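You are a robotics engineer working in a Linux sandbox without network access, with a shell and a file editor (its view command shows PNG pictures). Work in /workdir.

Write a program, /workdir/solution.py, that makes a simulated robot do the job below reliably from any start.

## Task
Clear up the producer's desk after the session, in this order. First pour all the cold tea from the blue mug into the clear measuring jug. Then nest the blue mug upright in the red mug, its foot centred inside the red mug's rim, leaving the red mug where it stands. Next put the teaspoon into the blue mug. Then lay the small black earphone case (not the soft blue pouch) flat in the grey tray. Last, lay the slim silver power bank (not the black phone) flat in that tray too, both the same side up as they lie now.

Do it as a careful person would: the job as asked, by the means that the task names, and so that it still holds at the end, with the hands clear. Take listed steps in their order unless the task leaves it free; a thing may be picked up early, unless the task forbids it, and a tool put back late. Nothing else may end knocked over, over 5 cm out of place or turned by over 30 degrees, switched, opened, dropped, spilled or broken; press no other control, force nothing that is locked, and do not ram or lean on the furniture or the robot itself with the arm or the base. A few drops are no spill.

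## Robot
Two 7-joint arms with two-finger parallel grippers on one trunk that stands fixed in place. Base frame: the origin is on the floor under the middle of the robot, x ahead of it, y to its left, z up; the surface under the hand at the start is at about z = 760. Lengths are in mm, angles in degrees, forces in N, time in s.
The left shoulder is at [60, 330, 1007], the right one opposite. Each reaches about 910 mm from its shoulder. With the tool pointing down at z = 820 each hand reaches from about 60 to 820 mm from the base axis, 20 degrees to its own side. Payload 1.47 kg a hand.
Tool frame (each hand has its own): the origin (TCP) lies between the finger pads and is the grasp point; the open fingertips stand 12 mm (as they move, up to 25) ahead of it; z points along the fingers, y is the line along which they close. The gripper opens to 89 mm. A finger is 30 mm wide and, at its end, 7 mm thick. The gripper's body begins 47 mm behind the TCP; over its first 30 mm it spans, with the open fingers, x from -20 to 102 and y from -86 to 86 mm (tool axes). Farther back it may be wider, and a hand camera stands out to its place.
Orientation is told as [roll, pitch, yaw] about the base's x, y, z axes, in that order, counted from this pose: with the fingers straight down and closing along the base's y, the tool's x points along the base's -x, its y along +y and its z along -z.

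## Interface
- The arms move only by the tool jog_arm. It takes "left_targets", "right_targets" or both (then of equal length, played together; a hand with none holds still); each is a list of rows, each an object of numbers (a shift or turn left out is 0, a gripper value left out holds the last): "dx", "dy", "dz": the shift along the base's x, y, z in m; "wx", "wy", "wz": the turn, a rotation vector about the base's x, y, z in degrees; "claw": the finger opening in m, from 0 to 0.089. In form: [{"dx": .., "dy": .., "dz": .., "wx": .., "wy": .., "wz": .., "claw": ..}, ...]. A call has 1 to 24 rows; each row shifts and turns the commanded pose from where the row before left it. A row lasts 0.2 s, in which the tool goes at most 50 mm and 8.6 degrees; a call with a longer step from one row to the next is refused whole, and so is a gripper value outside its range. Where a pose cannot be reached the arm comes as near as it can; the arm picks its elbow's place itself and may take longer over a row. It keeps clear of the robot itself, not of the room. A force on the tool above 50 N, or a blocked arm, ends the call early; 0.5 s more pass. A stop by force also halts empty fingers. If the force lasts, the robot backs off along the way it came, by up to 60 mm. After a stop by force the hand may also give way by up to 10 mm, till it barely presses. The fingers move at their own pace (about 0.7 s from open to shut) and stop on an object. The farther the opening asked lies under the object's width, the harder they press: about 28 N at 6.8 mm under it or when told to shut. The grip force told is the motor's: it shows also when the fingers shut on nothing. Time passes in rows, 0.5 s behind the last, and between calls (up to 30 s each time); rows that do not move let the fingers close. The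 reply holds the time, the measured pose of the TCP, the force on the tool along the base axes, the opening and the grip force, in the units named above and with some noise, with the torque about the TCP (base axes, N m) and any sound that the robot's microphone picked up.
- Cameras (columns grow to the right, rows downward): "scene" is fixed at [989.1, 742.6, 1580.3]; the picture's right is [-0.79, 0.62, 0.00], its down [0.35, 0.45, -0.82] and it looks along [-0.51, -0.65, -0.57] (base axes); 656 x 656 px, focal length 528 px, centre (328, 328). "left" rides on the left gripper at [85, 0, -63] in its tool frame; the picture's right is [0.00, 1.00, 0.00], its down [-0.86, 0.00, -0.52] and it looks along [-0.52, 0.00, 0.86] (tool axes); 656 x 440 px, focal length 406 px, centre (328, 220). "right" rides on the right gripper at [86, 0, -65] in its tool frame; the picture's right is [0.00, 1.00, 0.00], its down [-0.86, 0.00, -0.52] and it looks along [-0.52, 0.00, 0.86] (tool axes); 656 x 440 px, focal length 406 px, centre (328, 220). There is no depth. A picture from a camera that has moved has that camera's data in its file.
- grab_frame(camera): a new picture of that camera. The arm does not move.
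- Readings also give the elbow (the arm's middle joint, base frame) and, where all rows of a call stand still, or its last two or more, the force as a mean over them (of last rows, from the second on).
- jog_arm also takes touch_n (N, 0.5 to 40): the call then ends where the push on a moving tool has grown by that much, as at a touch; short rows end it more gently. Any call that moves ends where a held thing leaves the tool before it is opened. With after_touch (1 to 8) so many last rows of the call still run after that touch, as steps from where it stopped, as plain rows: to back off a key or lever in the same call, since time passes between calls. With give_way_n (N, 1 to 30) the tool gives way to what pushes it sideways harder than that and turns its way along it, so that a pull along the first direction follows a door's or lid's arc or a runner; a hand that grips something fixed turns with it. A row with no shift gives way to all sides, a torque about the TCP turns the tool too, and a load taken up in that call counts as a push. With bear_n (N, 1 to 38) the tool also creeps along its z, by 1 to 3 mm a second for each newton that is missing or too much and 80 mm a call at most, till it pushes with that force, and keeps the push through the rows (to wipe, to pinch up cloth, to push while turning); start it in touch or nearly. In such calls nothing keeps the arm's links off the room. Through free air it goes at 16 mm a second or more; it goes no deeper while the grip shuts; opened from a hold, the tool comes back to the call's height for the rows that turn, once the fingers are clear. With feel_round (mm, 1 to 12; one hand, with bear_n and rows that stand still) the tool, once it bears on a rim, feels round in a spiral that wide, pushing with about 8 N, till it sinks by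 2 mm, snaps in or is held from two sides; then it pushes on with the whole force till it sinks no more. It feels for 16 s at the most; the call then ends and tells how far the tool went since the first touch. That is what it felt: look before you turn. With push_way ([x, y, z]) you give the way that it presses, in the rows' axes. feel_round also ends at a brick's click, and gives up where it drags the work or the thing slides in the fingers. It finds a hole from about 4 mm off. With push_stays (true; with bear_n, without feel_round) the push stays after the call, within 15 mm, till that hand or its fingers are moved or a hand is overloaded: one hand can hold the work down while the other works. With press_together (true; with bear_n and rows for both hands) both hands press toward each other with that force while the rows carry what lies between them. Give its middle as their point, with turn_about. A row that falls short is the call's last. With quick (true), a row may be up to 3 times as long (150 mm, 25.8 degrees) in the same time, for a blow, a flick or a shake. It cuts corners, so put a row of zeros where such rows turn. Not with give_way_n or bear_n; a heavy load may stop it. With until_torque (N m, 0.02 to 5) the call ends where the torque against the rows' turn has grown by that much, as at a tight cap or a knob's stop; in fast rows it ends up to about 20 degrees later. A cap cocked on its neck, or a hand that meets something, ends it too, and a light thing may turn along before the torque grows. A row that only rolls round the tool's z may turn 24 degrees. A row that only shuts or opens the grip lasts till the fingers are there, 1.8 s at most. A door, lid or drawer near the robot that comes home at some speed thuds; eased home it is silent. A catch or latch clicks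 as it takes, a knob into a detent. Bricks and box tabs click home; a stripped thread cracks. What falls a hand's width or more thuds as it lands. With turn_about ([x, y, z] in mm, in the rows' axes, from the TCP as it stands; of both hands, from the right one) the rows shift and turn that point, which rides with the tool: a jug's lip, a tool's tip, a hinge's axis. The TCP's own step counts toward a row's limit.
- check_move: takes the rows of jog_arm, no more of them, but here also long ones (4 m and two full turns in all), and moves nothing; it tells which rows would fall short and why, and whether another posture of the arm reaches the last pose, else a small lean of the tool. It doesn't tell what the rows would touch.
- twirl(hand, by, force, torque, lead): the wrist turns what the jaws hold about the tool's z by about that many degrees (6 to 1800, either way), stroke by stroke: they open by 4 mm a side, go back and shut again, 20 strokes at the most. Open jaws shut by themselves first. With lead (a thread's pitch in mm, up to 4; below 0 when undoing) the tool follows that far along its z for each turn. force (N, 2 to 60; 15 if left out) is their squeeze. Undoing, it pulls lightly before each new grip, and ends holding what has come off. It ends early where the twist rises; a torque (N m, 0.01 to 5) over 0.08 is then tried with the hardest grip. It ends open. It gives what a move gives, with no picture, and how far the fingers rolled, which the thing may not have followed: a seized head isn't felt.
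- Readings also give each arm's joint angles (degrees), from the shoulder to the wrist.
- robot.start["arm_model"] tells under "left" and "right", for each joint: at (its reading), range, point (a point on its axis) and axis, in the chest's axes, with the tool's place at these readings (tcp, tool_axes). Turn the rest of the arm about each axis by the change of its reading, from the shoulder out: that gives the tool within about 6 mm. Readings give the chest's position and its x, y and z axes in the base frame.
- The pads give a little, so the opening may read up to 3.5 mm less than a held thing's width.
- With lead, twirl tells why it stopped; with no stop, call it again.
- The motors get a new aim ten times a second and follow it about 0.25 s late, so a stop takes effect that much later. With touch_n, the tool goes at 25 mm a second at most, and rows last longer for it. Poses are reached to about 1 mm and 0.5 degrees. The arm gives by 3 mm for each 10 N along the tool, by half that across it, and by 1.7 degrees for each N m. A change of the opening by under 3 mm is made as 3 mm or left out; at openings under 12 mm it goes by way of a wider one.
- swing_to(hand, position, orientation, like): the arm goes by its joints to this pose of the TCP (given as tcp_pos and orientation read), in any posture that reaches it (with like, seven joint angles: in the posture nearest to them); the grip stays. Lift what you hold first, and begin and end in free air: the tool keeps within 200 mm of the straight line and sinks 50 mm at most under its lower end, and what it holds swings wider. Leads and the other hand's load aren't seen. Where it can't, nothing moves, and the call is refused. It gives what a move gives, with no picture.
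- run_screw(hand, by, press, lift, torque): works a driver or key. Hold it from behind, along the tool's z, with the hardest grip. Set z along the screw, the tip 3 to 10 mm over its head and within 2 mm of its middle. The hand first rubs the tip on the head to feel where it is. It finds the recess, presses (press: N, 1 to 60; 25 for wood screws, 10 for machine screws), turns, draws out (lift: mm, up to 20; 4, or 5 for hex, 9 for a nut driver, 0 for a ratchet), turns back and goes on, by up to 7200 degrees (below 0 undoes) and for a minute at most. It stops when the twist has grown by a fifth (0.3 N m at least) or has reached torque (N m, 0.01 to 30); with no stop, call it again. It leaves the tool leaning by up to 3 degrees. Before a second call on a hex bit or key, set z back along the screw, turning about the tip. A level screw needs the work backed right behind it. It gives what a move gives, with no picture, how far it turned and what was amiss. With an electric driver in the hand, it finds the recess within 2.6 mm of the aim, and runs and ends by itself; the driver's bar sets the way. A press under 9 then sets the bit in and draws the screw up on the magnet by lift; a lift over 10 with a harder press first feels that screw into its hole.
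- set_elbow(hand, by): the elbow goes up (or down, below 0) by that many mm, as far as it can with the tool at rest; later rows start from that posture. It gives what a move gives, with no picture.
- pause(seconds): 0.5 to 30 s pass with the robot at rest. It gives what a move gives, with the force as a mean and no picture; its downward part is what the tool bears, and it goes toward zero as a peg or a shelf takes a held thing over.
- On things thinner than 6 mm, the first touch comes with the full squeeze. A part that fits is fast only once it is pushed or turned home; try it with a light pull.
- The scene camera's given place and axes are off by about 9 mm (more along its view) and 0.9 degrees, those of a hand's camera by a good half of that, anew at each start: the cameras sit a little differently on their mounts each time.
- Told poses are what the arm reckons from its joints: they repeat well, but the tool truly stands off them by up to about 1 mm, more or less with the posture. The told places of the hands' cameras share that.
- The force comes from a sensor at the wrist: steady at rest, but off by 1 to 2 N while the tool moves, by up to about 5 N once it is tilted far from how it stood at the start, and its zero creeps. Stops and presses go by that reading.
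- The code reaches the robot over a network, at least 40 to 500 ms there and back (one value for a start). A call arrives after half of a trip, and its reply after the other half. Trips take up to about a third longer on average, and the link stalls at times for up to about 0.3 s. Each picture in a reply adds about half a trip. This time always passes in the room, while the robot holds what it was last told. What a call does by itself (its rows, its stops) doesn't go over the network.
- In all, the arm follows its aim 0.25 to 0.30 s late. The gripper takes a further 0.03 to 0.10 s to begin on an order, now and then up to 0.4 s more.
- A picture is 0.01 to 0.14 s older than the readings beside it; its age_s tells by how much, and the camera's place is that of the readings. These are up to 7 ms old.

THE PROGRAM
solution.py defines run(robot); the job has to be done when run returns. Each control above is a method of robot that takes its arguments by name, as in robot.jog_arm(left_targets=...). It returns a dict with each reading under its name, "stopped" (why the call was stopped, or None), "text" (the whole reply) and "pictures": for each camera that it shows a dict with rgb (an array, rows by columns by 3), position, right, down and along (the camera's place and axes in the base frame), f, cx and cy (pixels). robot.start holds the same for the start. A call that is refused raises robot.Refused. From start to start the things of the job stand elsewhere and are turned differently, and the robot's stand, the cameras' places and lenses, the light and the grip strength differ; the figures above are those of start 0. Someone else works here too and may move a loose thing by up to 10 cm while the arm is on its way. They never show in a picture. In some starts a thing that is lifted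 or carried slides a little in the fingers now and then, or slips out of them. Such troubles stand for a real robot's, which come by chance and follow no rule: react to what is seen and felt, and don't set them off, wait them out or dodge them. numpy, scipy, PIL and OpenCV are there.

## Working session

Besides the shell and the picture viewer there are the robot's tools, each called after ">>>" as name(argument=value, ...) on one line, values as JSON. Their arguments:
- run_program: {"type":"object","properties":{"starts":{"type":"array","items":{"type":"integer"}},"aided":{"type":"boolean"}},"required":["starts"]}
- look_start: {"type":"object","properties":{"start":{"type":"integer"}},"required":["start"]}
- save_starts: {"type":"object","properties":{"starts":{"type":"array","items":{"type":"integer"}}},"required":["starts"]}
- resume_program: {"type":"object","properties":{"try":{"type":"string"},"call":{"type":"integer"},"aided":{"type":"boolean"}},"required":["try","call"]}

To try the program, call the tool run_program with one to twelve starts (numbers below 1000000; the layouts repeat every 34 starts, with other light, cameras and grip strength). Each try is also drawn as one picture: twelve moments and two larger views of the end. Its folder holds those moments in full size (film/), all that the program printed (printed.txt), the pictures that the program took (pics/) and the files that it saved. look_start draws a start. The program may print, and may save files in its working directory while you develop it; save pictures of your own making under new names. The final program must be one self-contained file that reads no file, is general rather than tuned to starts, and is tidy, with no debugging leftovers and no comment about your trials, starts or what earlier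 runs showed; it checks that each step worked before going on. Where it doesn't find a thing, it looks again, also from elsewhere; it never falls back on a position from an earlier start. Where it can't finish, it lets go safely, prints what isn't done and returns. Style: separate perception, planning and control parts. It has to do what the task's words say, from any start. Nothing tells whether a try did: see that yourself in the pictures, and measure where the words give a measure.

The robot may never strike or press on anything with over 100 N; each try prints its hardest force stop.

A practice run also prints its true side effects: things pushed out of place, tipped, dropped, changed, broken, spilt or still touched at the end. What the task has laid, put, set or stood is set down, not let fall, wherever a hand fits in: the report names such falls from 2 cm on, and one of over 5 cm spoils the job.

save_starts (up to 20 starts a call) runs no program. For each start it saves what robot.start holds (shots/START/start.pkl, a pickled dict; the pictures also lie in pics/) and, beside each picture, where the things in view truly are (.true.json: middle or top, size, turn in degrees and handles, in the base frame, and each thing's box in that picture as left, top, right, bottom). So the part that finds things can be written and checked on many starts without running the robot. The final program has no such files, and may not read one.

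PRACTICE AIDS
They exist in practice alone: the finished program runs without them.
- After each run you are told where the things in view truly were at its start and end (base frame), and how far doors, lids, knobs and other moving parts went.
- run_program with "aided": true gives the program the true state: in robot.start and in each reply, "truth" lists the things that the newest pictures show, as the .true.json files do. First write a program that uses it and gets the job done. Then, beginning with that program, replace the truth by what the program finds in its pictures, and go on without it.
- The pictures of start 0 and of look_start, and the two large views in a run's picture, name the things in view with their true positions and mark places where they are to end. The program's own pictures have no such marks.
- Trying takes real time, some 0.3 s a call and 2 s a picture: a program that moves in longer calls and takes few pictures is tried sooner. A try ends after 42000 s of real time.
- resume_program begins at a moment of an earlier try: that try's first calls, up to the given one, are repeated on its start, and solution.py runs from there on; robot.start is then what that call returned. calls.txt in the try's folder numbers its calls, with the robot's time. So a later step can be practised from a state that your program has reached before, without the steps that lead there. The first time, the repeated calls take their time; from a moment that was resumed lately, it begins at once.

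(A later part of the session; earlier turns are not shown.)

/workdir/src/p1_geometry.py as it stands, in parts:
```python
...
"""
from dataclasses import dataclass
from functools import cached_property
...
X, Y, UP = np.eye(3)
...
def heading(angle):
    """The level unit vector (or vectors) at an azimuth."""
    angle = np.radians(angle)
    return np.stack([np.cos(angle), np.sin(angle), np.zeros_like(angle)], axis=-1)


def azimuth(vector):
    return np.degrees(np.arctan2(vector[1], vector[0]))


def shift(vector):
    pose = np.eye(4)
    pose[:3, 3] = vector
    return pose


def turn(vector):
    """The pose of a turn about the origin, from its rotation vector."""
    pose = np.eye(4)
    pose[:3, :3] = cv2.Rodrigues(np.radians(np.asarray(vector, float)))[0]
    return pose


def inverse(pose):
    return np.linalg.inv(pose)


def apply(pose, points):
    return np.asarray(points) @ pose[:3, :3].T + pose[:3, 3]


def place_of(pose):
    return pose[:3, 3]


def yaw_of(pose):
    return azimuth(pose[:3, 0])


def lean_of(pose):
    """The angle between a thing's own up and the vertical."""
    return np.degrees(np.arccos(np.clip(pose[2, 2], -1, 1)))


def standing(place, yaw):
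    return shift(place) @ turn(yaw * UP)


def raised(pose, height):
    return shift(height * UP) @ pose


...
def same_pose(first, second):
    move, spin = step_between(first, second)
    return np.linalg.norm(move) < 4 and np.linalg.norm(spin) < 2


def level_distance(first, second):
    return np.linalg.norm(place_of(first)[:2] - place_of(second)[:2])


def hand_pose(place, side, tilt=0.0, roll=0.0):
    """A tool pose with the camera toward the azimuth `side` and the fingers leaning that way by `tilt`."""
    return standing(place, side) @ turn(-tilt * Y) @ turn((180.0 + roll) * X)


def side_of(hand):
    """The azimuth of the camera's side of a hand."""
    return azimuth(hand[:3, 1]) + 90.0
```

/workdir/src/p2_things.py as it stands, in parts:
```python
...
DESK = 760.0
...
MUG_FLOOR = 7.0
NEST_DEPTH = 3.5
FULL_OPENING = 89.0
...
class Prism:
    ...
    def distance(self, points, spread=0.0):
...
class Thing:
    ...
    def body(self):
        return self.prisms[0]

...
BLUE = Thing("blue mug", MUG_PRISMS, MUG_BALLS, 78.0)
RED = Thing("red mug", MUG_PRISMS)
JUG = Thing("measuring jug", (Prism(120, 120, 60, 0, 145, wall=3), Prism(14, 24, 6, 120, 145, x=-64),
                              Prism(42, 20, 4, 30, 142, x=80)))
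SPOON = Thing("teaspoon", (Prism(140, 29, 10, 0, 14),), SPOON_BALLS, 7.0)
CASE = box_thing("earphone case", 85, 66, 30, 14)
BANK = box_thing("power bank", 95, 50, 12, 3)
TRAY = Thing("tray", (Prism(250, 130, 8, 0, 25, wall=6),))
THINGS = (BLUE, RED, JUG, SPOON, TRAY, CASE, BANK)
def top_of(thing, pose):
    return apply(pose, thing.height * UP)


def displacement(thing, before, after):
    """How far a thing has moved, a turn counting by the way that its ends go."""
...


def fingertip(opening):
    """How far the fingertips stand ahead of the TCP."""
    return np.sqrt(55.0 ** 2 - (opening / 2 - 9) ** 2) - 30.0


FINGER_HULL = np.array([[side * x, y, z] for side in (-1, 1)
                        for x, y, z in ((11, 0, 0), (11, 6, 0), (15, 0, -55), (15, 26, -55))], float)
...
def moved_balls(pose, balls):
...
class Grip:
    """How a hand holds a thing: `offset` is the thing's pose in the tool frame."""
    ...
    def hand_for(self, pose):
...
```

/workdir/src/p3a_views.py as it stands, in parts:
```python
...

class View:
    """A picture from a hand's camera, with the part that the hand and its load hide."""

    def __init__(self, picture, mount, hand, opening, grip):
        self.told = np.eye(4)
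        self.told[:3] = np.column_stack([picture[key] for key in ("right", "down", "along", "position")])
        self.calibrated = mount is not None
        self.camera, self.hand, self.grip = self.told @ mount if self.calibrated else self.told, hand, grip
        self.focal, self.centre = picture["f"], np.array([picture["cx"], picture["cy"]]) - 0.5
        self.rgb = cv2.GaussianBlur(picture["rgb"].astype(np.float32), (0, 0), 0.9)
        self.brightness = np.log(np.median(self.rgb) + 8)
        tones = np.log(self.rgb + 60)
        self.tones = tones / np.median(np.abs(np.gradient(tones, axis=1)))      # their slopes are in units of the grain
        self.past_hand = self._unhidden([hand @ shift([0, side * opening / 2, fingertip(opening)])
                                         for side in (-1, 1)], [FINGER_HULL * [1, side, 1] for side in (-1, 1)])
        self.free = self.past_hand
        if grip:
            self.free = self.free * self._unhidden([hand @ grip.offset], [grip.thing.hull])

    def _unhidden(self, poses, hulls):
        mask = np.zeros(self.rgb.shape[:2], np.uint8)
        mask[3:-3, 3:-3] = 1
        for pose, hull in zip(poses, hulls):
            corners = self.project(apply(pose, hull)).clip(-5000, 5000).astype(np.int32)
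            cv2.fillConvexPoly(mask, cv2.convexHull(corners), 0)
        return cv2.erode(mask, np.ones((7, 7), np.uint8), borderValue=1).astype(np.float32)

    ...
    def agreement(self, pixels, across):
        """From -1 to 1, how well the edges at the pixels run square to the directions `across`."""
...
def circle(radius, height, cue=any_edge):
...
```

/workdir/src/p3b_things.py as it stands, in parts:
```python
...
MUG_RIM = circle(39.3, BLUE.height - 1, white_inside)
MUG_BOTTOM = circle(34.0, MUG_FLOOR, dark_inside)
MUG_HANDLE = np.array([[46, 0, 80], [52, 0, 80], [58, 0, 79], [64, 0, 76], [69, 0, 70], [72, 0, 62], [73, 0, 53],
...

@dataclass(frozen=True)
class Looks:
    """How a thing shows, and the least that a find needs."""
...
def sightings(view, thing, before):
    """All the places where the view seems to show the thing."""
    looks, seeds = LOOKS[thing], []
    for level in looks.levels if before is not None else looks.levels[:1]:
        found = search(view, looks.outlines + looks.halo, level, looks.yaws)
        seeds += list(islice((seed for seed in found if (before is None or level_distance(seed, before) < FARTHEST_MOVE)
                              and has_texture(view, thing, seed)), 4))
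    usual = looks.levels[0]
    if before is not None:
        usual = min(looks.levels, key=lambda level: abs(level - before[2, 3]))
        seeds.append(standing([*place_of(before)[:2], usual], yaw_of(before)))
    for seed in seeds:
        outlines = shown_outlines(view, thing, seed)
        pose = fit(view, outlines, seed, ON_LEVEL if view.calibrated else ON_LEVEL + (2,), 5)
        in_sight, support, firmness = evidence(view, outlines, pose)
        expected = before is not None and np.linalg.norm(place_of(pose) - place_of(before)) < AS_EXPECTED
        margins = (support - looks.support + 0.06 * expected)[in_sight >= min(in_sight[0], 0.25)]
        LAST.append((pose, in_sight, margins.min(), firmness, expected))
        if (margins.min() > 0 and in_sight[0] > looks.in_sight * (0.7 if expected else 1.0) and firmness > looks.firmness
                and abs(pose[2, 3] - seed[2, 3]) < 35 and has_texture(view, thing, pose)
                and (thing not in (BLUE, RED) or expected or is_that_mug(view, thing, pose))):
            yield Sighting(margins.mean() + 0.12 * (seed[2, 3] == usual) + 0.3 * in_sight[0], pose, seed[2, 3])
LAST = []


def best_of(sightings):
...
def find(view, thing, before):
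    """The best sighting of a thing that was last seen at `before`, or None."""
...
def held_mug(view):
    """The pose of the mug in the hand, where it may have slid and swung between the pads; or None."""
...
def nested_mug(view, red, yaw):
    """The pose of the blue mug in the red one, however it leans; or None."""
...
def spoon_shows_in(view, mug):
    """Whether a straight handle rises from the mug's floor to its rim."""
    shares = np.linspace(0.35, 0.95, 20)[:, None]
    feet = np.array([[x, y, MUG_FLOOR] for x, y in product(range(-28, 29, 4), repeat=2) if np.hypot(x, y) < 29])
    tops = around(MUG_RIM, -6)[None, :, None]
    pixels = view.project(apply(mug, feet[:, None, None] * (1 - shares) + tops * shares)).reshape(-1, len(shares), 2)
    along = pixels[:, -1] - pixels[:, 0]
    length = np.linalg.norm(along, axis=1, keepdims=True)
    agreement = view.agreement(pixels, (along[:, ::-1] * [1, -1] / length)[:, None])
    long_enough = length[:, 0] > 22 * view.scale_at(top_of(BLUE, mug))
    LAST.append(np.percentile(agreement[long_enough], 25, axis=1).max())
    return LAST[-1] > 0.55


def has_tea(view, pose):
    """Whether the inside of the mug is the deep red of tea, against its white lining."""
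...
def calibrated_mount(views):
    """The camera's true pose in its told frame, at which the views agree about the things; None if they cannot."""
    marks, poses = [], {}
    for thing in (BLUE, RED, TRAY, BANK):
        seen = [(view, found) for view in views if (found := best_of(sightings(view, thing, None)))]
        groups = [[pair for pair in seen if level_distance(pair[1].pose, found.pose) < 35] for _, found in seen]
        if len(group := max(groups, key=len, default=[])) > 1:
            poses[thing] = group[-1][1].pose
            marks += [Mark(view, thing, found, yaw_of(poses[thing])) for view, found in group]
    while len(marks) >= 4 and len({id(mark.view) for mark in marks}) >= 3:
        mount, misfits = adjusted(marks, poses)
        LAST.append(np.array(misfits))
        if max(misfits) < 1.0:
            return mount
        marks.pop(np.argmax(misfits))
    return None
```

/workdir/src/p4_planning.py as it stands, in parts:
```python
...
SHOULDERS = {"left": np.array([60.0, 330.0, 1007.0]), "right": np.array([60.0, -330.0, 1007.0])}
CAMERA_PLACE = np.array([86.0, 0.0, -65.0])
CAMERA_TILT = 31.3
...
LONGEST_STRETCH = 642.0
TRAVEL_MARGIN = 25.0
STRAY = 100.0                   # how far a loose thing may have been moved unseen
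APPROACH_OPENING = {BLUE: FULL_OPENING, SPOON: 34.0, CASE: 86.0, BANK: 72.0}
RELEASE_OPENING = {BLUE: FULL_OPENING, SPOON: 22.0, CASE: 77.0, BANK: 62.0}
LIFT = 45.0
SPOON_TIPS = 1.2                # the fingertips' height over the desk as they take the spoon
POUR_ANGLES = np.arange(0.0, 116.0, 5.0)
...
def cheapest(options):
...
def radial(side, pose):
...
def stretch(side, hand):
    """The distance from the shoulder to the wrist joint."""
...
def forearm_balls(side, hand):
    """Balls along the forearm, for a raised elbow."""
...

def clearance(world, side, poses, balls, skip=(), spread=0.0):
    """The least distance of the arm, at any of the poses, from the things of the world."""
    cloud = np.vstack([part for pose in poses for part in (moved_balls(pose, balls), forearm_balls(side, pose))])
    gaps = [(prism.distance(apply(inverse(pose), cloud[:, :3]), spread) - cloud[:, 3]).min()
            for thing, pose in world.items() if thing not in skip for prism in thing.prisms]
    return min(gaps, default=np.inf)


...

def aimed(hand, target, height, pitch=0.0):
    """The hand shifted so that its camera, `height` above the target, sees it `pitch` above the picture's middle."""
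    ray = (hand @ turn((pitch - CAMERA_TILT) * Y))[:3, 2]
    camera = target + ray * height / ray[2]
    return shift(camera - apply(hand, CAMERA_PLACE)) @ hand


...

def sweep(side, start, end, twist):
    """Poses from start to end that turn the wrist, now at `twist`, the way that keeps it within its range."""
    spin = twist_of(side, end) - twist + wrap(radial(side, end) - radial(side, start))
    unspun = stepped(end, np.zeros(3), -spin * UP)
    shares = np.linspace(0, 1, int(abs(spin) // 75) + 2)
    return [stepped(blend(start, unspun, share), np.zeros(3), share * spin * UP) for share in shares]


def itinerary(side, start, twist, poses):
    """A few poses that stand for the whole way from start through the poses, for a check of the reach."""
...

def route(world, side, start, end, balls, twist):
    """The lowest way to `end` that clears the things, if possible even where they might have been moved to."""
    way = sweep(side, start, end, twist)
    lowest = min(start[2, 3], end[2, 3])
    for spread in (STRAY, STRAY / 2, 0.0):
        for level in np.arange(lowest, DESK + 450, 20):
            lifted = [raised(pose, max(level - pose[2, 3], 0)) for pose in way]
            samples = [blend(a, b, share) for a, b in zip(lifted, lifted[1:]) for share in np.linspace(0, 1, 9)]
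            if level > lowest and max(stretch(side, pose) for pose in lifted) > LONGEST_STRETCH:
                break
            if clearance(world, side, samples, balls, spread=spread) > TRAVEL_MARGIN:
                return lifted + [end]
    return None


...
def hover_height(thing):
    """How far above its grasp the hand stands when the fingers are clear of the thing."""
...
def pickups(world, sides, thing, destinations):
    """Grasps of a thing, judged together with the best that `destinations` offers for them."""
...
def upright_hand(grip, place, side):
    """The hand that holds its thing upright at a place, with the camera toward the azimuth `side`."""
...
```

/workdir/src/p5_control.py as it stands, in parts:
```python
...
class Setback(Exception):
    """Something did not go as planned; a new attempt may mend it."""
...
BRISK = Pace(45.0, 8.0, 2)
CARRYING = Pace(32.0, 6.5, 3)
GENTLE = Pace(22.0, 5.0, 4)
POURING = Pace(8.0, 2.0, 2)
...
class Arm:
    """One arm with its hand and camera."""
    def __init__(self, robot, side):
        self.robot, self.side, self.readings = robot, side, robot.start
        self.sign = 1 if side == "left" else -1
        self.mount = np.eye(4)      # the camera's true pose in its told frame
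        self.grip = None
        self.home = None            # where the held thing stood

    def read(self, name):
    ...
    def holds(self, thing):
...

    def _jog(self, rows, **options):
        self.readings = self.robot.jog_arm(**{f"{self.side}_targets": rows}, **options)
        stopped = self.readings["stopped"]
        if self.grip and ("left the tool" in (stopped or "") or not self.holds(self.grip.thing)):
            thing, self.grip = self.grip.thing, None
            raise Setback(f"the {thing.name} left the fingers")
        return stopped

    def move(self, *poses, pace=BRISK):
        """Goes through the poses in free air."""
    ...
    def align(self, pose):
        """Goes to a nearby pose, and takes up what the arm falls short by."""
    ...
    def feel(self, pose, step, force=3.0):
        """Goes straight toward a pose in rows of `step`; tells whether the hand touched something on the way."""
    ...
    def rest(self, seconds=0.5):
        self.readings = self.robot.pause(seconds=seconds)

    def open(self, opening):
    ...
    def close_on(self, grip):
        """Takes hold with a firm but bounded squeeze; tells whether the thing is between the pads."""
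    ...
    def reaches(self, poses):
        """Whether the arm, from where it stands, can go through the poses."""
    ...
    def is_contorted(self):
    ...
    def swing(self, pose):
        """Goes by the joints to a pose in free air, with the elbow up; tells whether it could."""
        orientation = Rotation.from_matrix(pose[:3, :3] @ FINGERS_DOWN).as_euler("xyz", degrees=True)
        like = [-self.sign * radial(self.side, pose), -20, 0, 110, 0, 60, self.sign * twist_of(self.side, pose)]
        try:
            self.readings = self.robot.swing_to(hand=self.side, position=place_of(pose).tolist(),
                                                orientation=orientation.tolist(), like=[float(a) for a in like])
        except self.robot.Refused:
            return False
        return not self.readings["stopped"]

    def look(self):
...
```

```bash
cd /workdir; cp -r src dev/src_oracle; python - <<'E'
import re
def sub(path, old, new, count=1):
    s=open(path).read(); assert old in s,(path,old); open(path,'w').write(s.replace(old,new,count))
a='src/p3a_views.py'; b='src/p3b_things.py'; p='src/p4_planning.py'; c='src/p5_control.py'
sub(a,'''        self.told = np.eye(4)
''','''        self.picture, self.hand, self.opening, self.grip = picture, hand, opening, grip
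        self.told = np.eye(4)
''')
sub(a,'''        self.camera, self.hand, self.grip = self.told @ mount if self.calibrated else self.told, hand, grip
''','''        self.camera = self.told @ mount if self.calibrated else self.told
''')
sub(a,'''    def _unhidden(self''','''    def remounted(self, mount):
        return View(self.picture, mount, self.hand, self.opening, self.grip)

    def _unhidden(self''')
sub(b,"MUG_BOTTOM = circle(34.0, MUG_FLOOR, dark_inside)","MUG_BOTTOM = circle(34.0, MUG_FLOOR + 1.5, dark_inside)")
sub(b,"        LAST.append((pose, in_sight, margins.min(), firmness, expected))\n","")
sub(b,"LAST = []\n","")
sub(b,"""    LAST.append(np.percentile(agreement[long_enough], 25, axis=1).max())
    return LAST[-1] > 0.55""","""    return np.percentile(agreement[long_enough], 25, axis=1).max() > 0.55""")
sub(b,"        LAST.append(np.array(misfits))\n","")

# planning
sub(p,'''def clearance(world, side, poses, balls, skip=(), spread=0.0):
    """The least distance of the arm, at any of the poses, from the things of the world."""
    cloud = np.vstack([part for pose in poses for part in (moved_balls(pose, balls), forearm_balls(side, pose))])
    gaps = [(prism.distance(apply(inverse(pose), cloud[:, :3]), spread) - cloud[:, 3]).min()
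''','''def clearance(world, side, poses, balls, skip=(), spread=lambda thing: 0.0):
    """The least distance of the arm, at any of the poses, from the things of the world, each widened by its spread."""
    cloud = np.vstack([part for pose in poses for part in (moved_balls(pose, balls), forearm_balls(side, pose))])
    gaps = [(prism.distance(apply(inverse(pose), cloud[:, :3]), spread(thing)) - cloud[:, 3]).min()
''')
sub(p,'''def route(world, side, start, end, balls, twist):
    """The lowest way to `end` that clears the things, if possible even where they might have been moved to."""
''','''def route(world, side, start, end, balls, twist, unsure):
    """The lowest way to `end` that clears the things, the unsure ones if possible wherever they may have gone."""
''')
sub(p,'''    for spread in (STRAY, STRAY / 2, 0.0):
''','''    for stray in (STRAY, STRAY / 2, 0.0):
''')
sub(p,'''            if clearance(world, side, samples, balls, spread=spread) > TRAVEL_MARGIN:
''','''            gap = clearance(world, side, samples, balls, spread=lambda thing: stray * (1 if thing in unsure else 0.3))
            if gap > TRAVEL_MARGIN:
''')
s=open(p).read()
i,j=s.index('def aimed('),s.index('def sweep(')
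views='''# ---------------------------------------------------------------- places to look from

OUTLOOK_HEIGHT = 520.0
FIRST_OUTLOOKS = {"left": ((440, 380, 0), (590, 40, 0), (520, 120, 60), (520, 60, -60)),       # x, y and twist
                  "right": ((570, -350, 0), (600, -130, 50), (540, -300, -55))}
MORE_OUTLOOKS = (("right", 600, -130), ("right", 440, -170), ("right", 680, -480), ("right", 400, -480),
                 ("left", 610, 30), ("left", 450, 200), ("left", 380, 540), ("left", 600, 520))


def aimed(hand, target, height, pitch=0.0):
    """The hand shifted so that its camera, `height` above the target, sees it `pitch` above the picture's middle."""
    ray = (hand @ turn((pitch - CAMERA_TILT) * Y))[:3, 2]
    camera = target + ray * height / ray[2]
    return shift(camera - apply(hand, CAMERA_PLACE)) @ hand


def view_from_above(side, target, height, twist=0.0, pitch=0.0):
    """A hand pose that looks down at the target, as steeply as the reach allows."""
    for tilt in np.arange(CAMERA_TILT, 70, 6):
        hand = aimed(hand_pose(target, azimuth(target - SHOULDERS[side]) + twist, tilt), target, height, pitch)
        if stretch(side, hand) < LONGEST_STRETCH - 25:
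            break
    return hand


def outlook(side, x, y, twist):
    return view_from_above(side, np.array([x, y, DESK]), OUTLOOK_HEIGHT, twist)


def looking_side(place):
    return "left" if place[1] > 40 else "right"


def outlooks_for(place):
    """Sides and hand poses that overlook the whole desk, those nearest to a place first."""
    spots = [(side, x, y, twist) for twist in (0, 60, -60) for side, x, y in MORE_OUTLOOKS]
    spots.sort(key=lambda spot: np.linalg.norm(place[:2] - spot[1:3]) + 5 * abs(spot[3]))
    return [(spot[0], outlook(*spot)) for spot in spots]


def tray_end(tray, hand):
    """The end of the tray that the camera can see past a held thing."""
    ends = apply(tray, [[way * TRAY.body.length / 2, 0, TRAY.height] for way in (-1, 1)])
    return ends[np.argmax(ends @ heading(side_of(hand)))]


def within_reach(side, hand):
    """The pose, drawn toward the shoulder as far as it takes to reach it with ease."""
    while stretch(side, hand) > LONGEST_STRETCH - 15 and level_distance(hand, shift(SHOULDERS[side])) > 100:
        hand = shift(-5 * heading(radial(side, hand))) @ hand
    return hand


def in_free_air(world, side, hand, balls):
    """The pose, drawn in and raised as far as it takes to be in easy reach and well clear of the things."""
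    hand = within_reach(side, hand)
    while clearance(world, side, [hand], balls, spread=lambda thing: 15.0) < TRAVEL_MARGIN:
        hand = within_reach(side, raised(hand, 10))
    return hand


# ---------------------------------------------------------------- ways through the air

'''
open(p,'w').write(s[:i]+views+s[j:])

# control
sub(c,'''@dataclass(frozen=True)
class Pace:''','''class Slip(Setback):
    """A held thing has left the fingers at a pose."""

    def __init__(self, thing, pose):
        super().__init__(f"the {thing.name} left the fingers")
        self.thing, self.pose = thing, pose


@dataclass(frozen=True)
class Pace:''')
sub(c,'''        self.mount = np.eye(4)      # the camera's true pose in its told frame
        self.grip = None
        self.home = None            # where the held thing stood
''','''        self.mount = None           # the camera's true pose in its told frame
        self.grip = None
''')
sub(c,'''    def _jog(self, rows, **options):
        self.readings = self.robot.jog_arm(**{f"{self.side}_targets": rows}, **options)
        stopped = self.readings["stopped"]
        if self.grip and ("left the tool" in (stopped or "") or not self.holds(self.grip.thing)):
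            thing, self.grip = self.grip.thing, None
            raise Setback(f"the {thing.name} left the fingers")
        return stopped
''','''    def _note(self, readings):
        """Takes in a reply; returns why its call was stopped, if it was."""
        self.readings, stopped = readings, readings["stopped"]
        if self.grip and ("left the tool" in (stopped or "") or not self.holds(self.grip.thing)):
            grip, self.grip = self.grip, None
            raise Slip(grip.thing, self.pose @ grip.offset)
        return stopped

    def _jog(self, rows, **options):
        try:
            return self._note(self.robot.jog_arm(**{f"{self.side}_targets": rows}, **options))
        except self.robot.Refused as refusal:
            raise Setback(f"a move was refused: {refusal}") from refusal
''')
sub(c,"        self.readings = self.robot.pause(seconds=seconds)\n","        self._note(self.robot.pause(seconds=seconds))\n")
sub(c,'''            self.readings = self.robot.swing_to(hand=self.side, position=place_of(pose).tolist(),
                                                orientation=orientation.tolist(), like=[float(a) for a in like])
        except self.robot.Refused:
            return False
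        return not self.readings["stopped"]
''','''            return not self._note(self.robot.swing_to(hand=self.side, position=place_of(pose).tolist(),
                                                      orientation=orientation.tolist(), like=list(map(float, like))))
        except self.robot.Refused:
            return False
''')
E
cat > src/p6_job.py <<'E'

# ======================================================================================
# The job
# ======================================================================================

ATTEMPTS = 6
UNMOVED = 15.0                  # a thing seen within this of where it was expected has not been moved
UPRIGHT = 2.2                   # a mug whose foot rides on the other's rim leans more than this
SURE = 0.5                      # the merit of a sighting that needs no second look


class Workplace:
    """The two arms, what is known about the desk, and the moves that all steps of the job share."""

    def __init__(self, robot):
        self.arms = {side: Arm(robot, side) for side in SHOULDERS}
        self.parks = {side: outlook(side, *spots[0]) for side, spots in FIRST_OUTLOOKS.items()}
        self.world = {}             # where each thing was last seen
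        self.homes = {}             # where each thing was first taken from
        self.covered = set()        # things that cannot be seen for another that stands on them
        self.tea_left = True
        self.setbacks = 0           # in the present step
        self.random = np.random.default_rng(0)

    # ------------------------------------------------------------ moving about

    def surroundings(self, arm):
        return {thing: pose for thing, pose in self.world.items() if not (arm.grip and thing is arm.grip.thing)}

    def pace(self, arm):
        if arm.grip is None:
            return BRISK
        return GENTLE if arm.grip.thing is BLUE and self.tea_left else CARRYING

    def travel(self, arm, pose, unsure=THINGS):
        """Takes the hand to a pose, over the things on the way."""
        self.park_others(arm)
        self.follow_route(arm, pose, unsure)

    def follow_route(self, arm, pose, unsure):
        way = route(self.surroundings(arm), arm.side, arm.pose, pose, arm.balls, arm.twist, unsure)
        if way is None:
            raise Setback(f"no clear way for the {arm.side} hand")
        for leg in (way[:1], way[1:-1], way[-1:]):
            if len(leg) > 1 or not same_pose(arm.pose, leg[0]):
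                arm.move(*leg, pace=self.pace(arm))

    def park(self, arm):
        park = self.parks[arm.side]
        if not same_pose(arm.pose, park):
            self.follow_route(arm, park, THINGS)
            if arm.is_contorted():
                arm.swing(park)

    def park_others(self, arm):
        for other in self.arms.values():
            if other is not arm:
                self.park(other)

    def choose(self, options, arm=None):
        """The cheapest option that the arm can follow; after setbacks, others get their chance."""
        ranked = sorted(cheapest(options), key=lambda option: option.cost + self.setbacks * self.random.uniform(0, 2))
        for option in ranked[:10]:
            mover = arm or self.arms[option.side]
            self.park_others(mover)
            if mover.reaches(itinerary(mover.side, mover.pose, mover.twist, option.poses)):
                return option
        raise Setback("no way is in reach")

    # ------------------------------------------------------------ keeping track of things

    def look(self, arm):
        """Takes a picture, and notes how a held mug now sits between the pads."""
        view = arm.look()
        if arm.grip and arm.grip.thing is BLUE and (mug := held_mug(view)) is not None:
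            arm.grip = Grip(BLUE, inverse(view.hand) @ mug)
            view = replace(view, grip=arm.grip)
        return view

    def look_from(self, arm, pose, unsure=THINGS):
        self.travel(arm, in_free_air(self.surroundings(arm), arm.side, pose, arm.balls), unsure)
        return self.look(arm)

    def views_of(self, thing, height, twists, arm=None, pitch=0.0):
        """Views from above the place of a thing, each taken only when it is asked for."""
        for twist in twists:
            top = top_of(thing, self.world[thing])
            looker = arm or self.arms[looking_side(top)]
            yield self.look_from(looker, view_from_above(looker.side, top, height, twist, pitch))

    def sight(self, view, thing):
        """Notes where a view shows a thing; returns how far that is from where it was, or None."""
        before = self.world[thing]
        if found := find(view, thing, before):
            self.world[thing] = found.pose
            return displacement(thing, before, found.pose)
        return None

    def is_in_place(self, view, thing):
        moved = self.sight(view, thing)
        if moved is None:
            raise Setback(f"the {thing.name} is not where it was expected")
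        return moved < UNMOVED

    def take_stock(self, views):
        for thing in THINGS:
            if found := best_of(find(view, thing, None) for view in views):
                self.world[thing] = found.pose

    def locate(self, thing):
        """Finds a thing near its last place, or else anywhere on the desk."""
        if thing in self.world:
            twists = np.roll((0, 60, -60), -self.setbacks)
            for view in self.views_of(thing, 380, twists):
                if self.sight(view, thing) is not None:
                    return self.note_bystanders(view, thing)
        best = None
        for side, pose in outlooks_for(place_of(self.world.get(thing, self.parks["right"]))):
            best = best_of([best, find(self.look_from(self.arms[side], pose), thing, None)])
            if best and best.merit > SURE:
                break
        if best is None:
            raise Setback(f"the {thing.name} is not to be seen")
        self.world[thing] = best.pose

    def note_bystanders(self, view, thing):
        for other, before in self.world.items():
            if other is not thing and other not in self.covered:
                if (found := find(view, other, before)) and found.merit > SURE:
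                    self.world[other] = found.pose

    def approach(self, arm, target, planner, viewpoint):
        """Carries the held thing to a sight of its target, following that if it has moved; returns the plan."""
        searches = [np.zeros(3), 70 * UP, *(90 * (1.5 * UP + heading(angle)) for angle in (180, 0, 90, 270))]
        misses = 0
        for _ in range(len(searches) + 3):
            plan = self.choose(planner(self.surroundings(arm), arm.side, arm.grip), arm)
            moved = self.sight(self.look_from(arm, shift(searches[misses]) @ viewpoint(plan.poses[0]), [target]), target)
            if moved is not None and moved < UNMOVED:
                return self.choose(planner(self.surroundings(arm), arm.side, arm.grip), arm)
            misses = misses + 1 if moved is None else 0
            if misses == len(searches):
                break
        raise Setback(f"the {target.name} is not to be seen")

    # ------------------------------------------------------------ taking and putting down

    def hover_over(self, thing, destinations):
        """Brings an open hand just above a thing, following that if it is moved; returns the plan."""
        height = hover_height(thing)
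        for _ in range(3):
            plan = self.choose(pickups(self.world, SHOULDERS, thing, destinations))
            arm = self.arms[plan.side]
            arm.open(APPROACH_OPENING[thing])
            above = raised(plan.grip.hand_for(self.world[thing]), height + 60)
            if self.is_in_place(self.look_from(arm, above), thing):
                arm.move(raised(plan.grip.hand_for(self.world[thing]), height), pace=CARRYING)
                if self.is_in_place(self.look(arm), thing):
                    return plan
                arm.move(within_reach(arm.side, raised(arm.pose, 60)), pace=CARRYING)
        raise Setback(f"the {thing.name} does not stay in its place")

    def take(self, thing, *destinations):
        self.locate(thing)
        plan = self.hover_over(thing, destinations)
        arm, place = self.arms[plan.side], self.world[thing]
        grasp = plan.grip.hand_for(place)
        arm.align(raised(grasp, hover_height(thing)))
        if arm.feel(raised(grasp, 6 if thing is SPOON else 0), 4.0):
            raise Setback(f"the fingers met something above the {thing.name}")
        if thing is SPOON:
            arm.feel(raised(grasp, -6), 1.0)
            arm.move(raised(arm.pose, SPOON_TIPS))
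        if not arm.close_on(Grip(thing, inverse(raised(grasp, arm.pose[2, 3] - grasp[2, 3])) @ place)):
            raise Setback(f"the fingers missed the {thing.name}")
        self.homes.setdefault(thing, place)
        arm.move(raised(arm.pose, LIFT), pace=self.pace(arm))
        return arm

    def lower(self, arm, pose):
        """Lets the held thing down until it touches; it has to get about as low as the pose says."""
        arm.align(raised(pose, min(arm.pose[2, 3] - pose[2, 3], 60)))
        touched = arm.feel(raised(pose, 10), 4.0) or arm.feel(raised(pose, -12), 1.2)
        if not touched or arm.pose[2, 3] > pose[2, 3] + 18:
            raise Setback(f"the {arm.grip.thing.name} did not come to rest as expected")

    def let_go(self, arm):
        thing = arm.grip.thing
        self.world[thing] = arm.pose @ arm.grip.offset
        arm.open(RELEASE_OPENING[thing])
        arm.move(raised(arm.pose, hover_height(thing) + 10), pace=GENTLE)

    def put_back(self, arm):
        thing = arm.grip.thing
        if thing is BLUE:
            self.look(arm)
        pose = arm.grip.hand_for(self.homes[thing])
        self.travel(arm, raised(pose, LIFT))
        self.lower(arm, pose)
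        self.let_go(arm)

    def note_setback(self, setback):
        print(f"Setback: {setback}")
        if isinstance(setback, Slip):
            self.world[setback.thing] = standing([*place_of(setback.pose)[:2], DESK], yaw_of(setback.pose))

    def clear_hand(self, arm):
        if arm.pose[2, 3] < DESK + 300:
            if arm.grip is None:
                arm.open(min(max(arm.opening, 30) + 12, FULL_OPENING))
            arm.move(within_reach(arm.side, raised(arm.pose, 70)), pace=GENTLE)
        if arm.grip:
            self.put_back(arm)
        self.park(arm)

    def recover(self):
        """Leaves both hands empty and parked."""
        for arm in sorted(self.arms.values(), key=lambda arm: arm.pose[2, 3]):
            for _ in range(3):
                try:
                    self.clear_hand(arm)
                    break
                except Setback as setback:
                    self.note_setback(setback)

    def attempt(self, step):
        """Does a step, anew after each setback; tells whether it got done."""
        for self.setbacks in range(ATTEMPTS):
            try:
                step()
                return True
            except Setback as setback:
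                self.note_setback(setback)
                self.recover()
        return False
E
cat > src/p7_steps.py <<'E'


class Job(Workplace):
    """The steps of the job. Each one ends with a check, and raises a Setback unless it has worked."""

    # ------------------------------------------------------------ finding the things

    def prepare(self):
        views = {}
        for side, arm in self.arms.items():
            if not arm.swing(self.parks[side]):
                self.park(arm)
        for side, arm in self.arms.items():
            views[side] = [self.look_from(arm, outlook(side, x, y, twist + 15 * self.setbacks))
                           for x, y, twist in FIRST_OUTLOOKS[side]]
            self.calibrate(arm, views[side])
        self.take_stock(views["left"] + views["right"])
        for thing in THINGS:
            if thing not in self.world:
                self.locate(thing)
        for side, thing in (("left", TRAY), ("right", BLUE)):
            views[side] += self.views_of(thing, 210, (75, 0, -75), self.arms[side])
            if not self.calibrate(self.arms[side], views[side]):
                raise Setback(f"the views of the {side} camera do not agree")
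        self.take_stock(views["left"] + views["right"])

    @staticmethod
    def calibrate(arm, views):
        """Works out where the arm's camera sits, and corrects its views; tells whether it could."""
        mount = calibrated_mount(views)
        if mount is not None:
            arm.mount = mount
            views[:] = [replace(view, mount=mount) for view in views]
        return mount is not None

    # ------------------------------------------------------------ the tea and the mugs

    def pour(self, arm):
        flowing = np.searchsorted(POUR_ANGLES, 30)
        for _ in range(3):
            plan = self.approach(arm, JUG, pours, lambda hand: aimed(hand, top_of(JUG, self.world[JUG]), 275, 14))
            self.travel(arm, plan.poses[0], unsure=())
            if (self.sight(self.look(arm), JUG) or 0.0) > UNMOVED:
                continue
            arm.move(*plan.poses[1:flowing + 1], pace=Pace(12.0, 3.0, 3))
            arm.move(*plan.poses[flowing + 1:], pace=POURING)
            arm.rest(3.0)
            arm.move(*plan.poses[-2::-1], pace=GENTLE)
            view = self.look(arm)
            self.tea_left = has_tea(view, view.hand @ arm.grip.offset)
            if not self.tea_left:
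                return
        raise Setback("there is still tea in the blue mug")

    def seat(self, arm, side):
        """Feels for the place where the mug's foot sinks into the rim; tells whether it is upright there."""
        seat = upright_hand(arm.grip, top_of(RED, self.world[RED]) - NEST_DEPTH * UP, side)

        def depth_at(across, along):
            spot = shift(across * heading(side + 90) + along * heading(side)) @ seat
            if arm.pose[2, 3] < spot[2, 3] + 8:
                arm.move(raised(arm.pose, spot[2, 3] + 8 - arm.pose[2, 3]), pace=GENTLE)
            arm.align(raised(spot, 8))
            if not arm.feel(raised(spot, -8), 0.8, force=2.5):
                raise Setback("the blue mug did not meet the red one")
            return -arm.pose[2, 3]

        on_rim = depth_at(8, 0)
        probes = [(0, 0), *(radius * heading(angle)[:2] for radius in (2.5, 4.5) for angle in range(0, 360, 60))]
        for probe in probes:
            sunk = depth_at(*probe) > on_rim + 0.6 * NEST_DEPTH
            self.look(arm)
            if lean_of(arm.pose @ arm.grip.offset) > UPRIGHT:
                return False
            if sunk:
                return True
        return False

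    def nest(self, arm):
        for _ in range(3):
            plan = self.approach(arm, RED, nestings, lambda hand: aimed(hand, top_of(RED, self.world[RED]), 235, 15))
            self.travel(arm, plan.poses[0], unsure=())
            self.look(arm)
            if self.seat(arm, side_of(plan.poses[0])):
                return self.let_go(arm)
            arm.move(raised(arm.pose, 25), pace=GENTLE)
        raise Setback("the blue mug's foot does not sink into the red mug")

    def is_nested(self, views):
        for view in views:
            if (mug := nested_mug(view, self.world[RED], yaw_of(self.world[BLUE]))) is not None:
                return lean_of(mug) < UPRIGHT and level_distance(mug, self.world[RED]) < 8
        return False

    def move_mug(self):
        arm = self.take(BLUE, *([pours, nestings] if self.tea_left else [nestings]))
        if self.tea_left:
            self.pour(arm)
        self.nest(arm)
        if not self.is_nested(self.views_of(BLUE, 190, (0, 60, -60), arm)):
            raise Setback("the blue mug does not stand upright in the red one")
        self.covered.add(RED)

    # ------------------------------------------------------------ the teaspoon

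    def spoon_is_in_mug(self, arm=None):
        return any(self.sight(view, BLUE) is not None and spoon_shows_in(view, self.world[BLUE])
                   for view in self.views_of(BLUE, 240, (0, 60, -60), arm, pitch=8))

    def stow_spoon(self):
        if self.setbacks and level_distance(self.world[SPOON], self.world[BLUE]) < 100 and self.spoon_is_in_mug():
            return
        arm = self.take(SPOON, spoon_drops)
        plan = self.approach(arm, BLUE, spoon_drops,
                             lambda _: view_from_above(arm.side, top_of(BLUE, self.world[BLUE]), 200, pitch=12))
        self.travel(arm, plan.poses[0], unsure=())
        if arm.feel(plan.poses[1], 4.0):
            raise Setback("the teaspoon met the rim")
        self.lower(arm, plan.poses[-1])
        self.world[SPOON] = standing(top_of(BLUE, self.world[BLUE]) + 35 * UP, 0.0)
        arm.open(RELEASE_OPENING[SPOON])
        arm.move(arm.pose @ shift(-50 * UP), pace=GENTLE)
        if not self.spoon_is_in_mug(arm):
            raise Setback("the teaspoon is not to be seen in the blue mug")
        self.covered.add(SPOON)

    # ------------------------------------------------------------ the case and the power bank

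    def lie_in_tray(self, things, arm=None):
        """Whether the things are seen lying flat on the tray's floor."""
        missing = list(things)
        for view in self.views_of(TRAY, 260, (0, 60, -60), arm):
            if self.sight(view, TRAY) is not None:
                missing = [thing for thing in missing if self.sight(view, thing) is None
                           or not is_in_tray(thing, self.world[thing], self.world[TRAY])]
            if not missing:
                return True
        return False

    def stow(self, thing):
        if self.setbacks and level_distance(self.world[thing], self.world[TRAY]) < 150 and self.lie_in_tray([thing]):
            return
        arm = self.take(thing, tray_slots)
        plan = self.approach(arm, TRAY, tray_slots, lambda hand: aimed(hand, tray_end(self.world[TRAY], hand), 180, 17))
        self.travel(arm, plan.poses[0], unsure=())
        self.lower(arm, plan.poses[-1])
        self.let_go(arm)
        if not self.lie_in_tray([thing], arm):
            raise Setback(f"the {thing.name} does not lie flat in the tray")

    # ------------------------------------------------------------ the end

    def inspect(self):
        if not self.lie_in_tray([CASE, BANK]):
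            raise Setback("the earphone case and the power bank do not both lie in the tray")
        if not self.spoon_is_in_mug():
            raise Setback("the teaspoon is not to be seen in the nested mugs")
        self.recover()


def run(robot):
    job = Job(robot)
    steps = [("finding the things", job.prepare),
             ("pouring the tea and nesting the mugs", job.move_mug),
             ("putting the teaspoon into the blue mug", job.stow_spoon),
             ("laying the earphone case in the tray", lambda: job.stow(CASE)),
             ("laying the power bank in the tray", lambda: job.stow(BANK)),
             ("seeing that all still holds", job.inspect)]
    for index, (_, step) in enumerate(steps):
        if not job.attempt(step):
            print("Not done: " + "; ".join(name for name, _ in steps[index:]))
            return
    print("The desk is cleared.")
E
python - <<'E'
def sub(path, old, new, count=1):
    s=open(path).read(); assert old in s,(path,old); open(path,'w').write(s.replace(old,new,count))
a='/workdir/src/p3a_views.py'
s=open(a).read(); i,j=s.index('class View:'),s.index('    def _unhidden')
open(a,'w').write(s[:i]+'''@dataclass(eq=False)
class View:
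    """A picture from a hand's camera, with the part that the hand and its load hide."""
    picture: dict
    mount: np.ndarray           # the camera's true pose in its told frame, or None while that is not known
    hand: np.ndarray
    opening: float
    grip: Grip

    def __post_init__(self):
        picture = self.picture
        self.told = np.eye(4)
        self.told[:3] = np.column_stack([picture[key] for key in ("right", "down", "along", "position")])
        self.calibrated = self.mount is not None
        self.camera = self.told @ self.mount if self.calibrated else self.told
        self.focal, self.centre = picture["f"], np.array([picture["cx"], picture["cy"]]) - 0.5
        self.rgb = cv2.GaussianBlur(picture["rgb"].astype(np.float32), (0, 0), 0.9)
        self.brightness = np.log(np.median(self.rgb) + 8)
        tones = np.log(self.rgb + 60)
        self.tones = tones / np.median(np.abs(np.gradient(tones, axis=1)))      # slopes come in units of the grain
        tips = [self.hand @ shift([0, side * self.opening / 2, fingertip(self.opening)]) for side in (-1, 1)]
        self.past_hand = self._unhidden(tips, [FINGER_HULL * [1, side, 1] for side in (-1, 1)])
        self.free = self.past_hand
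        if self.grip:
            self.free = self.free * self._unhidden([self.hand @ self.grip.offset], [self.grip.thing.hull])

'''+s[j:])
sub('/workdir/src/p1_geometry.py','from dataclasses import dataclass','from dataclasses import dataclass, replace')
sub('/workdir/src/p2_things.py','''def fingertip(''','''def is_in_tray(thing, pose, tray):
    corners = apply(inverse(tray) @ pose, thing.hull)
    return bool(np.all(np.abs(corners) < [TRAY.body.length / 2, TRAY.body.width / 2, TRAY.height + thing.height]))


def fingertip(''')
E
cat > dev/harness.py <<'E'


# ---------------- practice harness
import pickle, time as _time, traceback
LOG = []; STATE = dict(truth=[], calls=0, known={}, err={})
NAMES = {'measuring jug': (JUG, 13.5, 0), 'teaspoon': (SPOON, 0, 0), 'earphone case': (CASE, 0, 90), 'slim power bank': (BANK, 0, 90), 'drive tray': (TRAY, 0, 0)}
def true_poses(truth):
    out = {}; mugs = []
    for t in truth or []:
        if 'centre' not in t:
            if t['name'] == 'drive tray' and TRAY not in out: out[TRAY] = (standing([*t['top'][:2], DESK], t['yaw']), 0)
            continue
        c = np.array(t['centre'], float)
        if t['name'] == 'mug':
            p = c - 19 * heading(t['yaw']); p[2] = c[2] - 47.3; mugs.append((standing(p, t['yaw']), t['tilt']))
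        elif t['name'] in NAMES:
            th, off, dy = NAMES[t['name']]; p = c - off * heading(t['yaw']); p[2] = c[2] - th.height / 2
            out[th] = (standing(p, t['yaw'] + dy), t['tilt'])
    K = STATE['known']
    if len(mugs) == 2: out[BLUE], out[RED] = mugs
    elif len(mugs) == 1 and RED in K:
        out[RED if np.linalg.norm(place_of(mugs[0][0]) - place_of(K[RED][0])) < 3 else BLUE] = mugs[0]
    for th, (p, tl) in out.items():
        if p[2, 3] < DESK + 1.2: p[2, 3] = DESK
    return out
class Spy:
    def __init__(s, robot): s._r = robot; s.start = robot.start; s.Refused = robot.Refused; s.job = None; s.last = robot.start; s.note(robot.start, 'start')
    def note(s, r, name):
        T = true_poses(r.get('truth')); K = STATE['known']
        for th, (p, tl) in T.items():
            held = s.job and any(a.grip and a.grip.thing is th for a in s.job.arms.values())
            if th in K and not held and not K[th][2] and np.linalg.norm(place_of(p) - place_of(K[th][0])) > 3 and not (th is SPOON and p[2, 3] > 850):
                print('  TRUTH moved', th.name, np.round(place_of(K[th][0])), '->', np.round(place_of(p)), 'tilt', tl, 'call', STATE['calls'], name)
            K[th] = (p, tl, held)
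        STATE['truth'] = r.get('truth'); STATE['T'] = T
    def __getattr__(s, name):
        f = getattr(s._r, name)
        def g(**kw):
            STATE['calls'] += 1
            r = f(**kw); s.note(r, name)
            if name not in ('grab_frame', 'check_move'): s.last = r
            e = dict(n=STATE['calls'], name=name, kw=kw, r={k: v for k, v in r.items() if k != 'pictures'}, stack=[x.name for x in traceback.extract_stack()[:-1] if x.name in STACK])
            if name == 'grab_frame':
                side = kw['camera']; a = s.job.arms[side]
                e.update(side=side, pic={k: v for k, v in r['pictures'][side].items() if k != 'rgb'}, hand=a.pose, opening=a.opening, mount=a.mount,
                         grip=a.grip and (a.grip.thing.name, a.grip.offset.copy()), world={t.name: p.copy() for t, p in s.job.world.items()},
                         true={t.name: v for t, v in STATE['T'].items()}, known={t.name: v[:2] for t, v in STATE['known'].items()}, finds=[])
                STATE['e'] = e
            if name == 'check_move' and 'short' in r['text']: STATE['short'] = STATE.get('short', 0) + 1
            if r.get('stopped') and 'as much as' not in r['stopped']: print('  stop', STATE['calls'], r['stopped'][:110])
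            LOG.append(e); return r
        return g
STACK = {'locate', 'calibrate', 'take', 'approach', 'pour', 'nest', 'seat', 'is_nested', 'spoon_is_in_mug', 'lie_in_tray', 'stow_spoon', 'stow', 'hover_over', 'move_mug', 'prepare', 'inspect', 'recover', 'lower'}
def _spy(name, tell):
    f = globals()[name]
    def g(*a):
        r = f(*a); tell(r, *a); return r
    globals()[name] = g
def _note(what, r): STATE['e']['finds'].append((what, r))
def _found(r, view, thing, before):
    who = [x.name for x in traceback.extract_stack()]
    if 'take_stock' in who: return
    _note(thing.name, r and (r.merit, r.pose))
    if r is None and 'sight' in who and STATE['e']['stack'][-1] != 'pour': print('  miss', thing.name, STATE['calls'], STATE['e']['stack'][-1])
    if r and thing in STATE['T'] and ('sight' in who or r.merit > SURE):
        d = level_distance(r.pose, STATE['T'][thing][0])
        if d > 5: print('  off', thing.name, round(d, 1), 'merit %.2f' % r.merit, STATE['calls'], STATE['e']['stack'][-1])
def _mug(what):
    def tell(r, view, *a):
        _note(what, r)
        if r is None: print('  miss', what, STATE['calls'], STATE['e']['stack'][-1])
        elif lean_of(r) > 1.6 and STATE['e']['stack'][-1] in ('seat', 'is_nested'): print('  lean', what, round(lean_of(r), 1), 'true', STATE['T'].get(BLUE, (0, None))[1], STATE['calls'])
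    return tell
_spy('find', _found); _spy('held_mug', _mug('held')); _spy('nested_mug', _mug('nested'))
_spy('calibrated_mount', lambda r, views: r is None and print('  no mount', STATE['calls'], len(views)))
_run, _Job = run, Job
def run(robot):
    spy = Spy(robot); t0 = _time.process_time()
    class J(_Job):
        def __init__(s, r): super().__init__(r); spy.job = s
        def attempt(s, step):
            ok = super().attempt(step); STATE.setdefault('steps', []).append(STATE['calls']); return ok
        def take_stock(s, views):
            super().take_stock(views); K = STATE['known']
            bad = {t.name: round(level_distance(s.world[t], K[t][0])) if t in s.world else None for t in THINGS if t in K and (t not in s.world or level_distance(s.world[t], K[t][0]) > 8)}
            if bad: print('  stock', bad, STATE['calls'])
    globals()['Job'] = J
    try: _run(spy)
    finally:
        pickle.dump(LOG, open('log.pkl', 'wb')); print('  steps', STATE.get('steps'), 'short', STATE.get('short'), 'cpu %.0f' % (_time.process_time() - t0))
E
cat > dev/build.py <<'E'
import sys,glob
s=''.join(open(p).read() for p in sorted(glob.glob('/workdir/src/p*.py')))
if sys.argv[1]!='final': s+=open('/workdir/dev/harness.py').read()
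open('/workdir/solution.py','w').write(s); compile(s,'solution.py','exec'); print(len(s.splitlines()),'lines')
E
python dev/build.py dev; python -c "import solution"; python -m pyflakes solution.py 2>&1 | head
```

```text
1800 lines
python3.13: No module named pyflakes
```

>>> run_program(starts=[14,15], aided=true)

```text
start 14: the program ran to its end; ended at 632 s after 391 calls; force stops 0; side effects: none; picture: runs/011_start14/film.png
truly, at the start (base frame, mm): mug middle [360.0, -422.0, 807.0], turned 176.0 degrees; measuring jug middle [694.0, -433.0, 832.0], turned 71.0 degrees; mug middle [660.0, 72.0, 807.0], turned -98.0 degrees; teaspoon middle [375.0, -85.0, 767.0], turned 7.0 degrees; earphone case middle [287.0, 542.0, 809.0], turned -178.0 degrees; drive tray top [430.0, 80.0, 763.0], turned -90.0 degrees; slim power bank middle [719.0, -91.0, 766.0], turned 16.0 degrees; drive tray middle [430.0, 80.0, 772.0], turned -90.0 degrees
truly, at the end (base frame, mm): mug middle [680.0, 86.0, 899.0], turned -12.0 degrees; measuring jug middle [694.0, -433.0, 832.0], turned 71.0 degrees; mug middle [660.0, 72.0, 807.0], turned -98.0 degrees; teaspoon middle [680.0, 79.0, 921.0], turned 148.0 degrees; earphone case middle [432.0, 17.0, 779.0], turned 0.0 degrees; drive tray top [430.0, 80.0, 763.0], turned -90.0 degrees; slim power bank middle [719.0, -91.0, 766.0], turned 16.0 degrees; right light bar middle [862.0, -442.0, 1091.0], turned -90.0 degrees; soft pouch middle [437.0, 576.0, 809.0]; mobile phone middle [425.0, 269.0, 764.0], turned -93.0 degrees; microphone preamp low cut selector middle [786.0, -529.0, 875.0], turned to -0.0 degrees (shut 0.0, open 120.0); padded laptop sleeve middle [415.0, 547.0, 777.0], turned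 -89.0 degrees
truly, parts that move: microphone preamp gain knob turns from 0 (shut) to 270 (open) degrees: -0 at the start, -0 to -0 on the way, -0 at the end; microphone preamp low cut selector turns from 0 (shut) to 120 (open) degrees: -0 at the start, -0 to -0 on the way, -0 at the end; headphone amplifier drums level knob turns from 0 (shut) to 270 (open) degrees: -0 at the start, -0 to -0 on the way, -0 at the end; headphone amplifier singer level knob turns from 0 (shut) to 270 (open) degrees: -0 at the start, -0 to -0 on the way, -0 at the end; headphone amplifier guest level knob turns from 0 (shut) to 270 (open) degrees: -0 at the start, -0 to -0 on the way, -0 at the end; right light bar power key slides from 0 (shut) to 3 (open) mm: -0 at the start, -0 to -0 on the way, -0 at the end; microphone preamp pad switch turns from -7 (shut) to 7 (open) degrees: -7 at the start, -7 to -7 on the way, -7 at the end; left light bar power key slides from 0 (shut) to 3 (open) mm: -0 at the start, -0 to -0 on the way, -0 at the end
  stock {'earphone case': None} 22
Setback: no clear way for the right hand
Setback: no clear way for the right hand
Setback: no clear way for the right hand
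Setback: no clear way for the right hand
Setback: no clear way for the right hand
Setback: no clear way for the right hand
Not done: laying the power bank in the tray; seeing that all still holds
  steps [106, 163, 206, 237, 391] short None cpu 53

start 15: the program ran to its end; ended at 523 s after 300 calls; force stops 0; side effects: none; picture: runs/011_start15/film.png
truly, at the start (base frame, mm): mug middle [449.0, -468.0, 807.0], turned 55.0 degrees; measuring jug middle [699.0, -355.0, 832.0], turned -180.0 degrees; mug middle [483.0, -299.0, 807.0], turned 24.0 degrees; teaspoon middle [626.0, -107.0, 767.0], turned -89.0 degrees; earphone case middle [365.0, 418.0, 809.0], turned -160.0 degrees; drive tray top [480.0, -20.0, 763.0], turned -90.0 degrees; slim power bank middle [752.0, -114.0, 766.0], turned -77.0 degrees; drive tray middle [480.0, -20.0, 772.0], turned -90.0 degrees; mobile phone middle [475.0, 169.0, 764.0], turned -93.0 degrees
truly, at the end (base frame, mm): mug middle [468.0, -288.0, 899.0], turned 85.0 degrees; measuring jug middle [699.0, -355.0, 832.0], turned -180.0 degrees; mug middle [483.0, -299.0, 807.0], turned 24.0 degrees; teaspoon middle [481.0, -318.0, 921.0], turned 134.0 degrees; earphone case middle [480.0, -82.0, 779.0], turned 180.0 degrees; drive tray top [480.0, -20.0, 763.0], turned -90.0 degrees; slim power bank middle [481.0, 26.0, 770.0], turned 0.0 degrees; soft pouch middle [487.0, 476.0, 809.0]; padded laptop sleeve middle [465.0, 447.0, 777.0], turned -89.0 degrees; right light bar middle [912.0, -542.0, 1091.0], turned -90.0 degrees
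truly, parts that move: headphone amplifier drums level knob turns from 0 (shut) to 270 (open) degrees: -0 at the start, -0 to -0 on the way, -0 at the end; headphone amplifier guest level knob turns from 0 (shut) to 270 (open) degrees: -0 at the start, -0 to -0 on the way, -0 at the end; headphone amplifier singer level knob turns from 0 (shut) to 270 (open) degrees: -0 at the start, -0 to -0 on the way, -0 at the end; microphone preamp gain knob turns from 0 (shut) to 270 (open) degrees: -0 at the start, -0 to -0 on the way, -0 at the end; wide screen power key slides from 0 (shut) to 3 (open) mm: -0 at the start, -0 to -0 on the way, -0 at the end; left light bar power key slides from 0 (shut) to 3 (open) mm: -0 at the start, -0 to -0 on the way, -0 at the end
Setback: there is still tea in the blue mug
The desk is cleared.
  steps [43, 184, 223, 258, 292, 300] short None cpu 48
```

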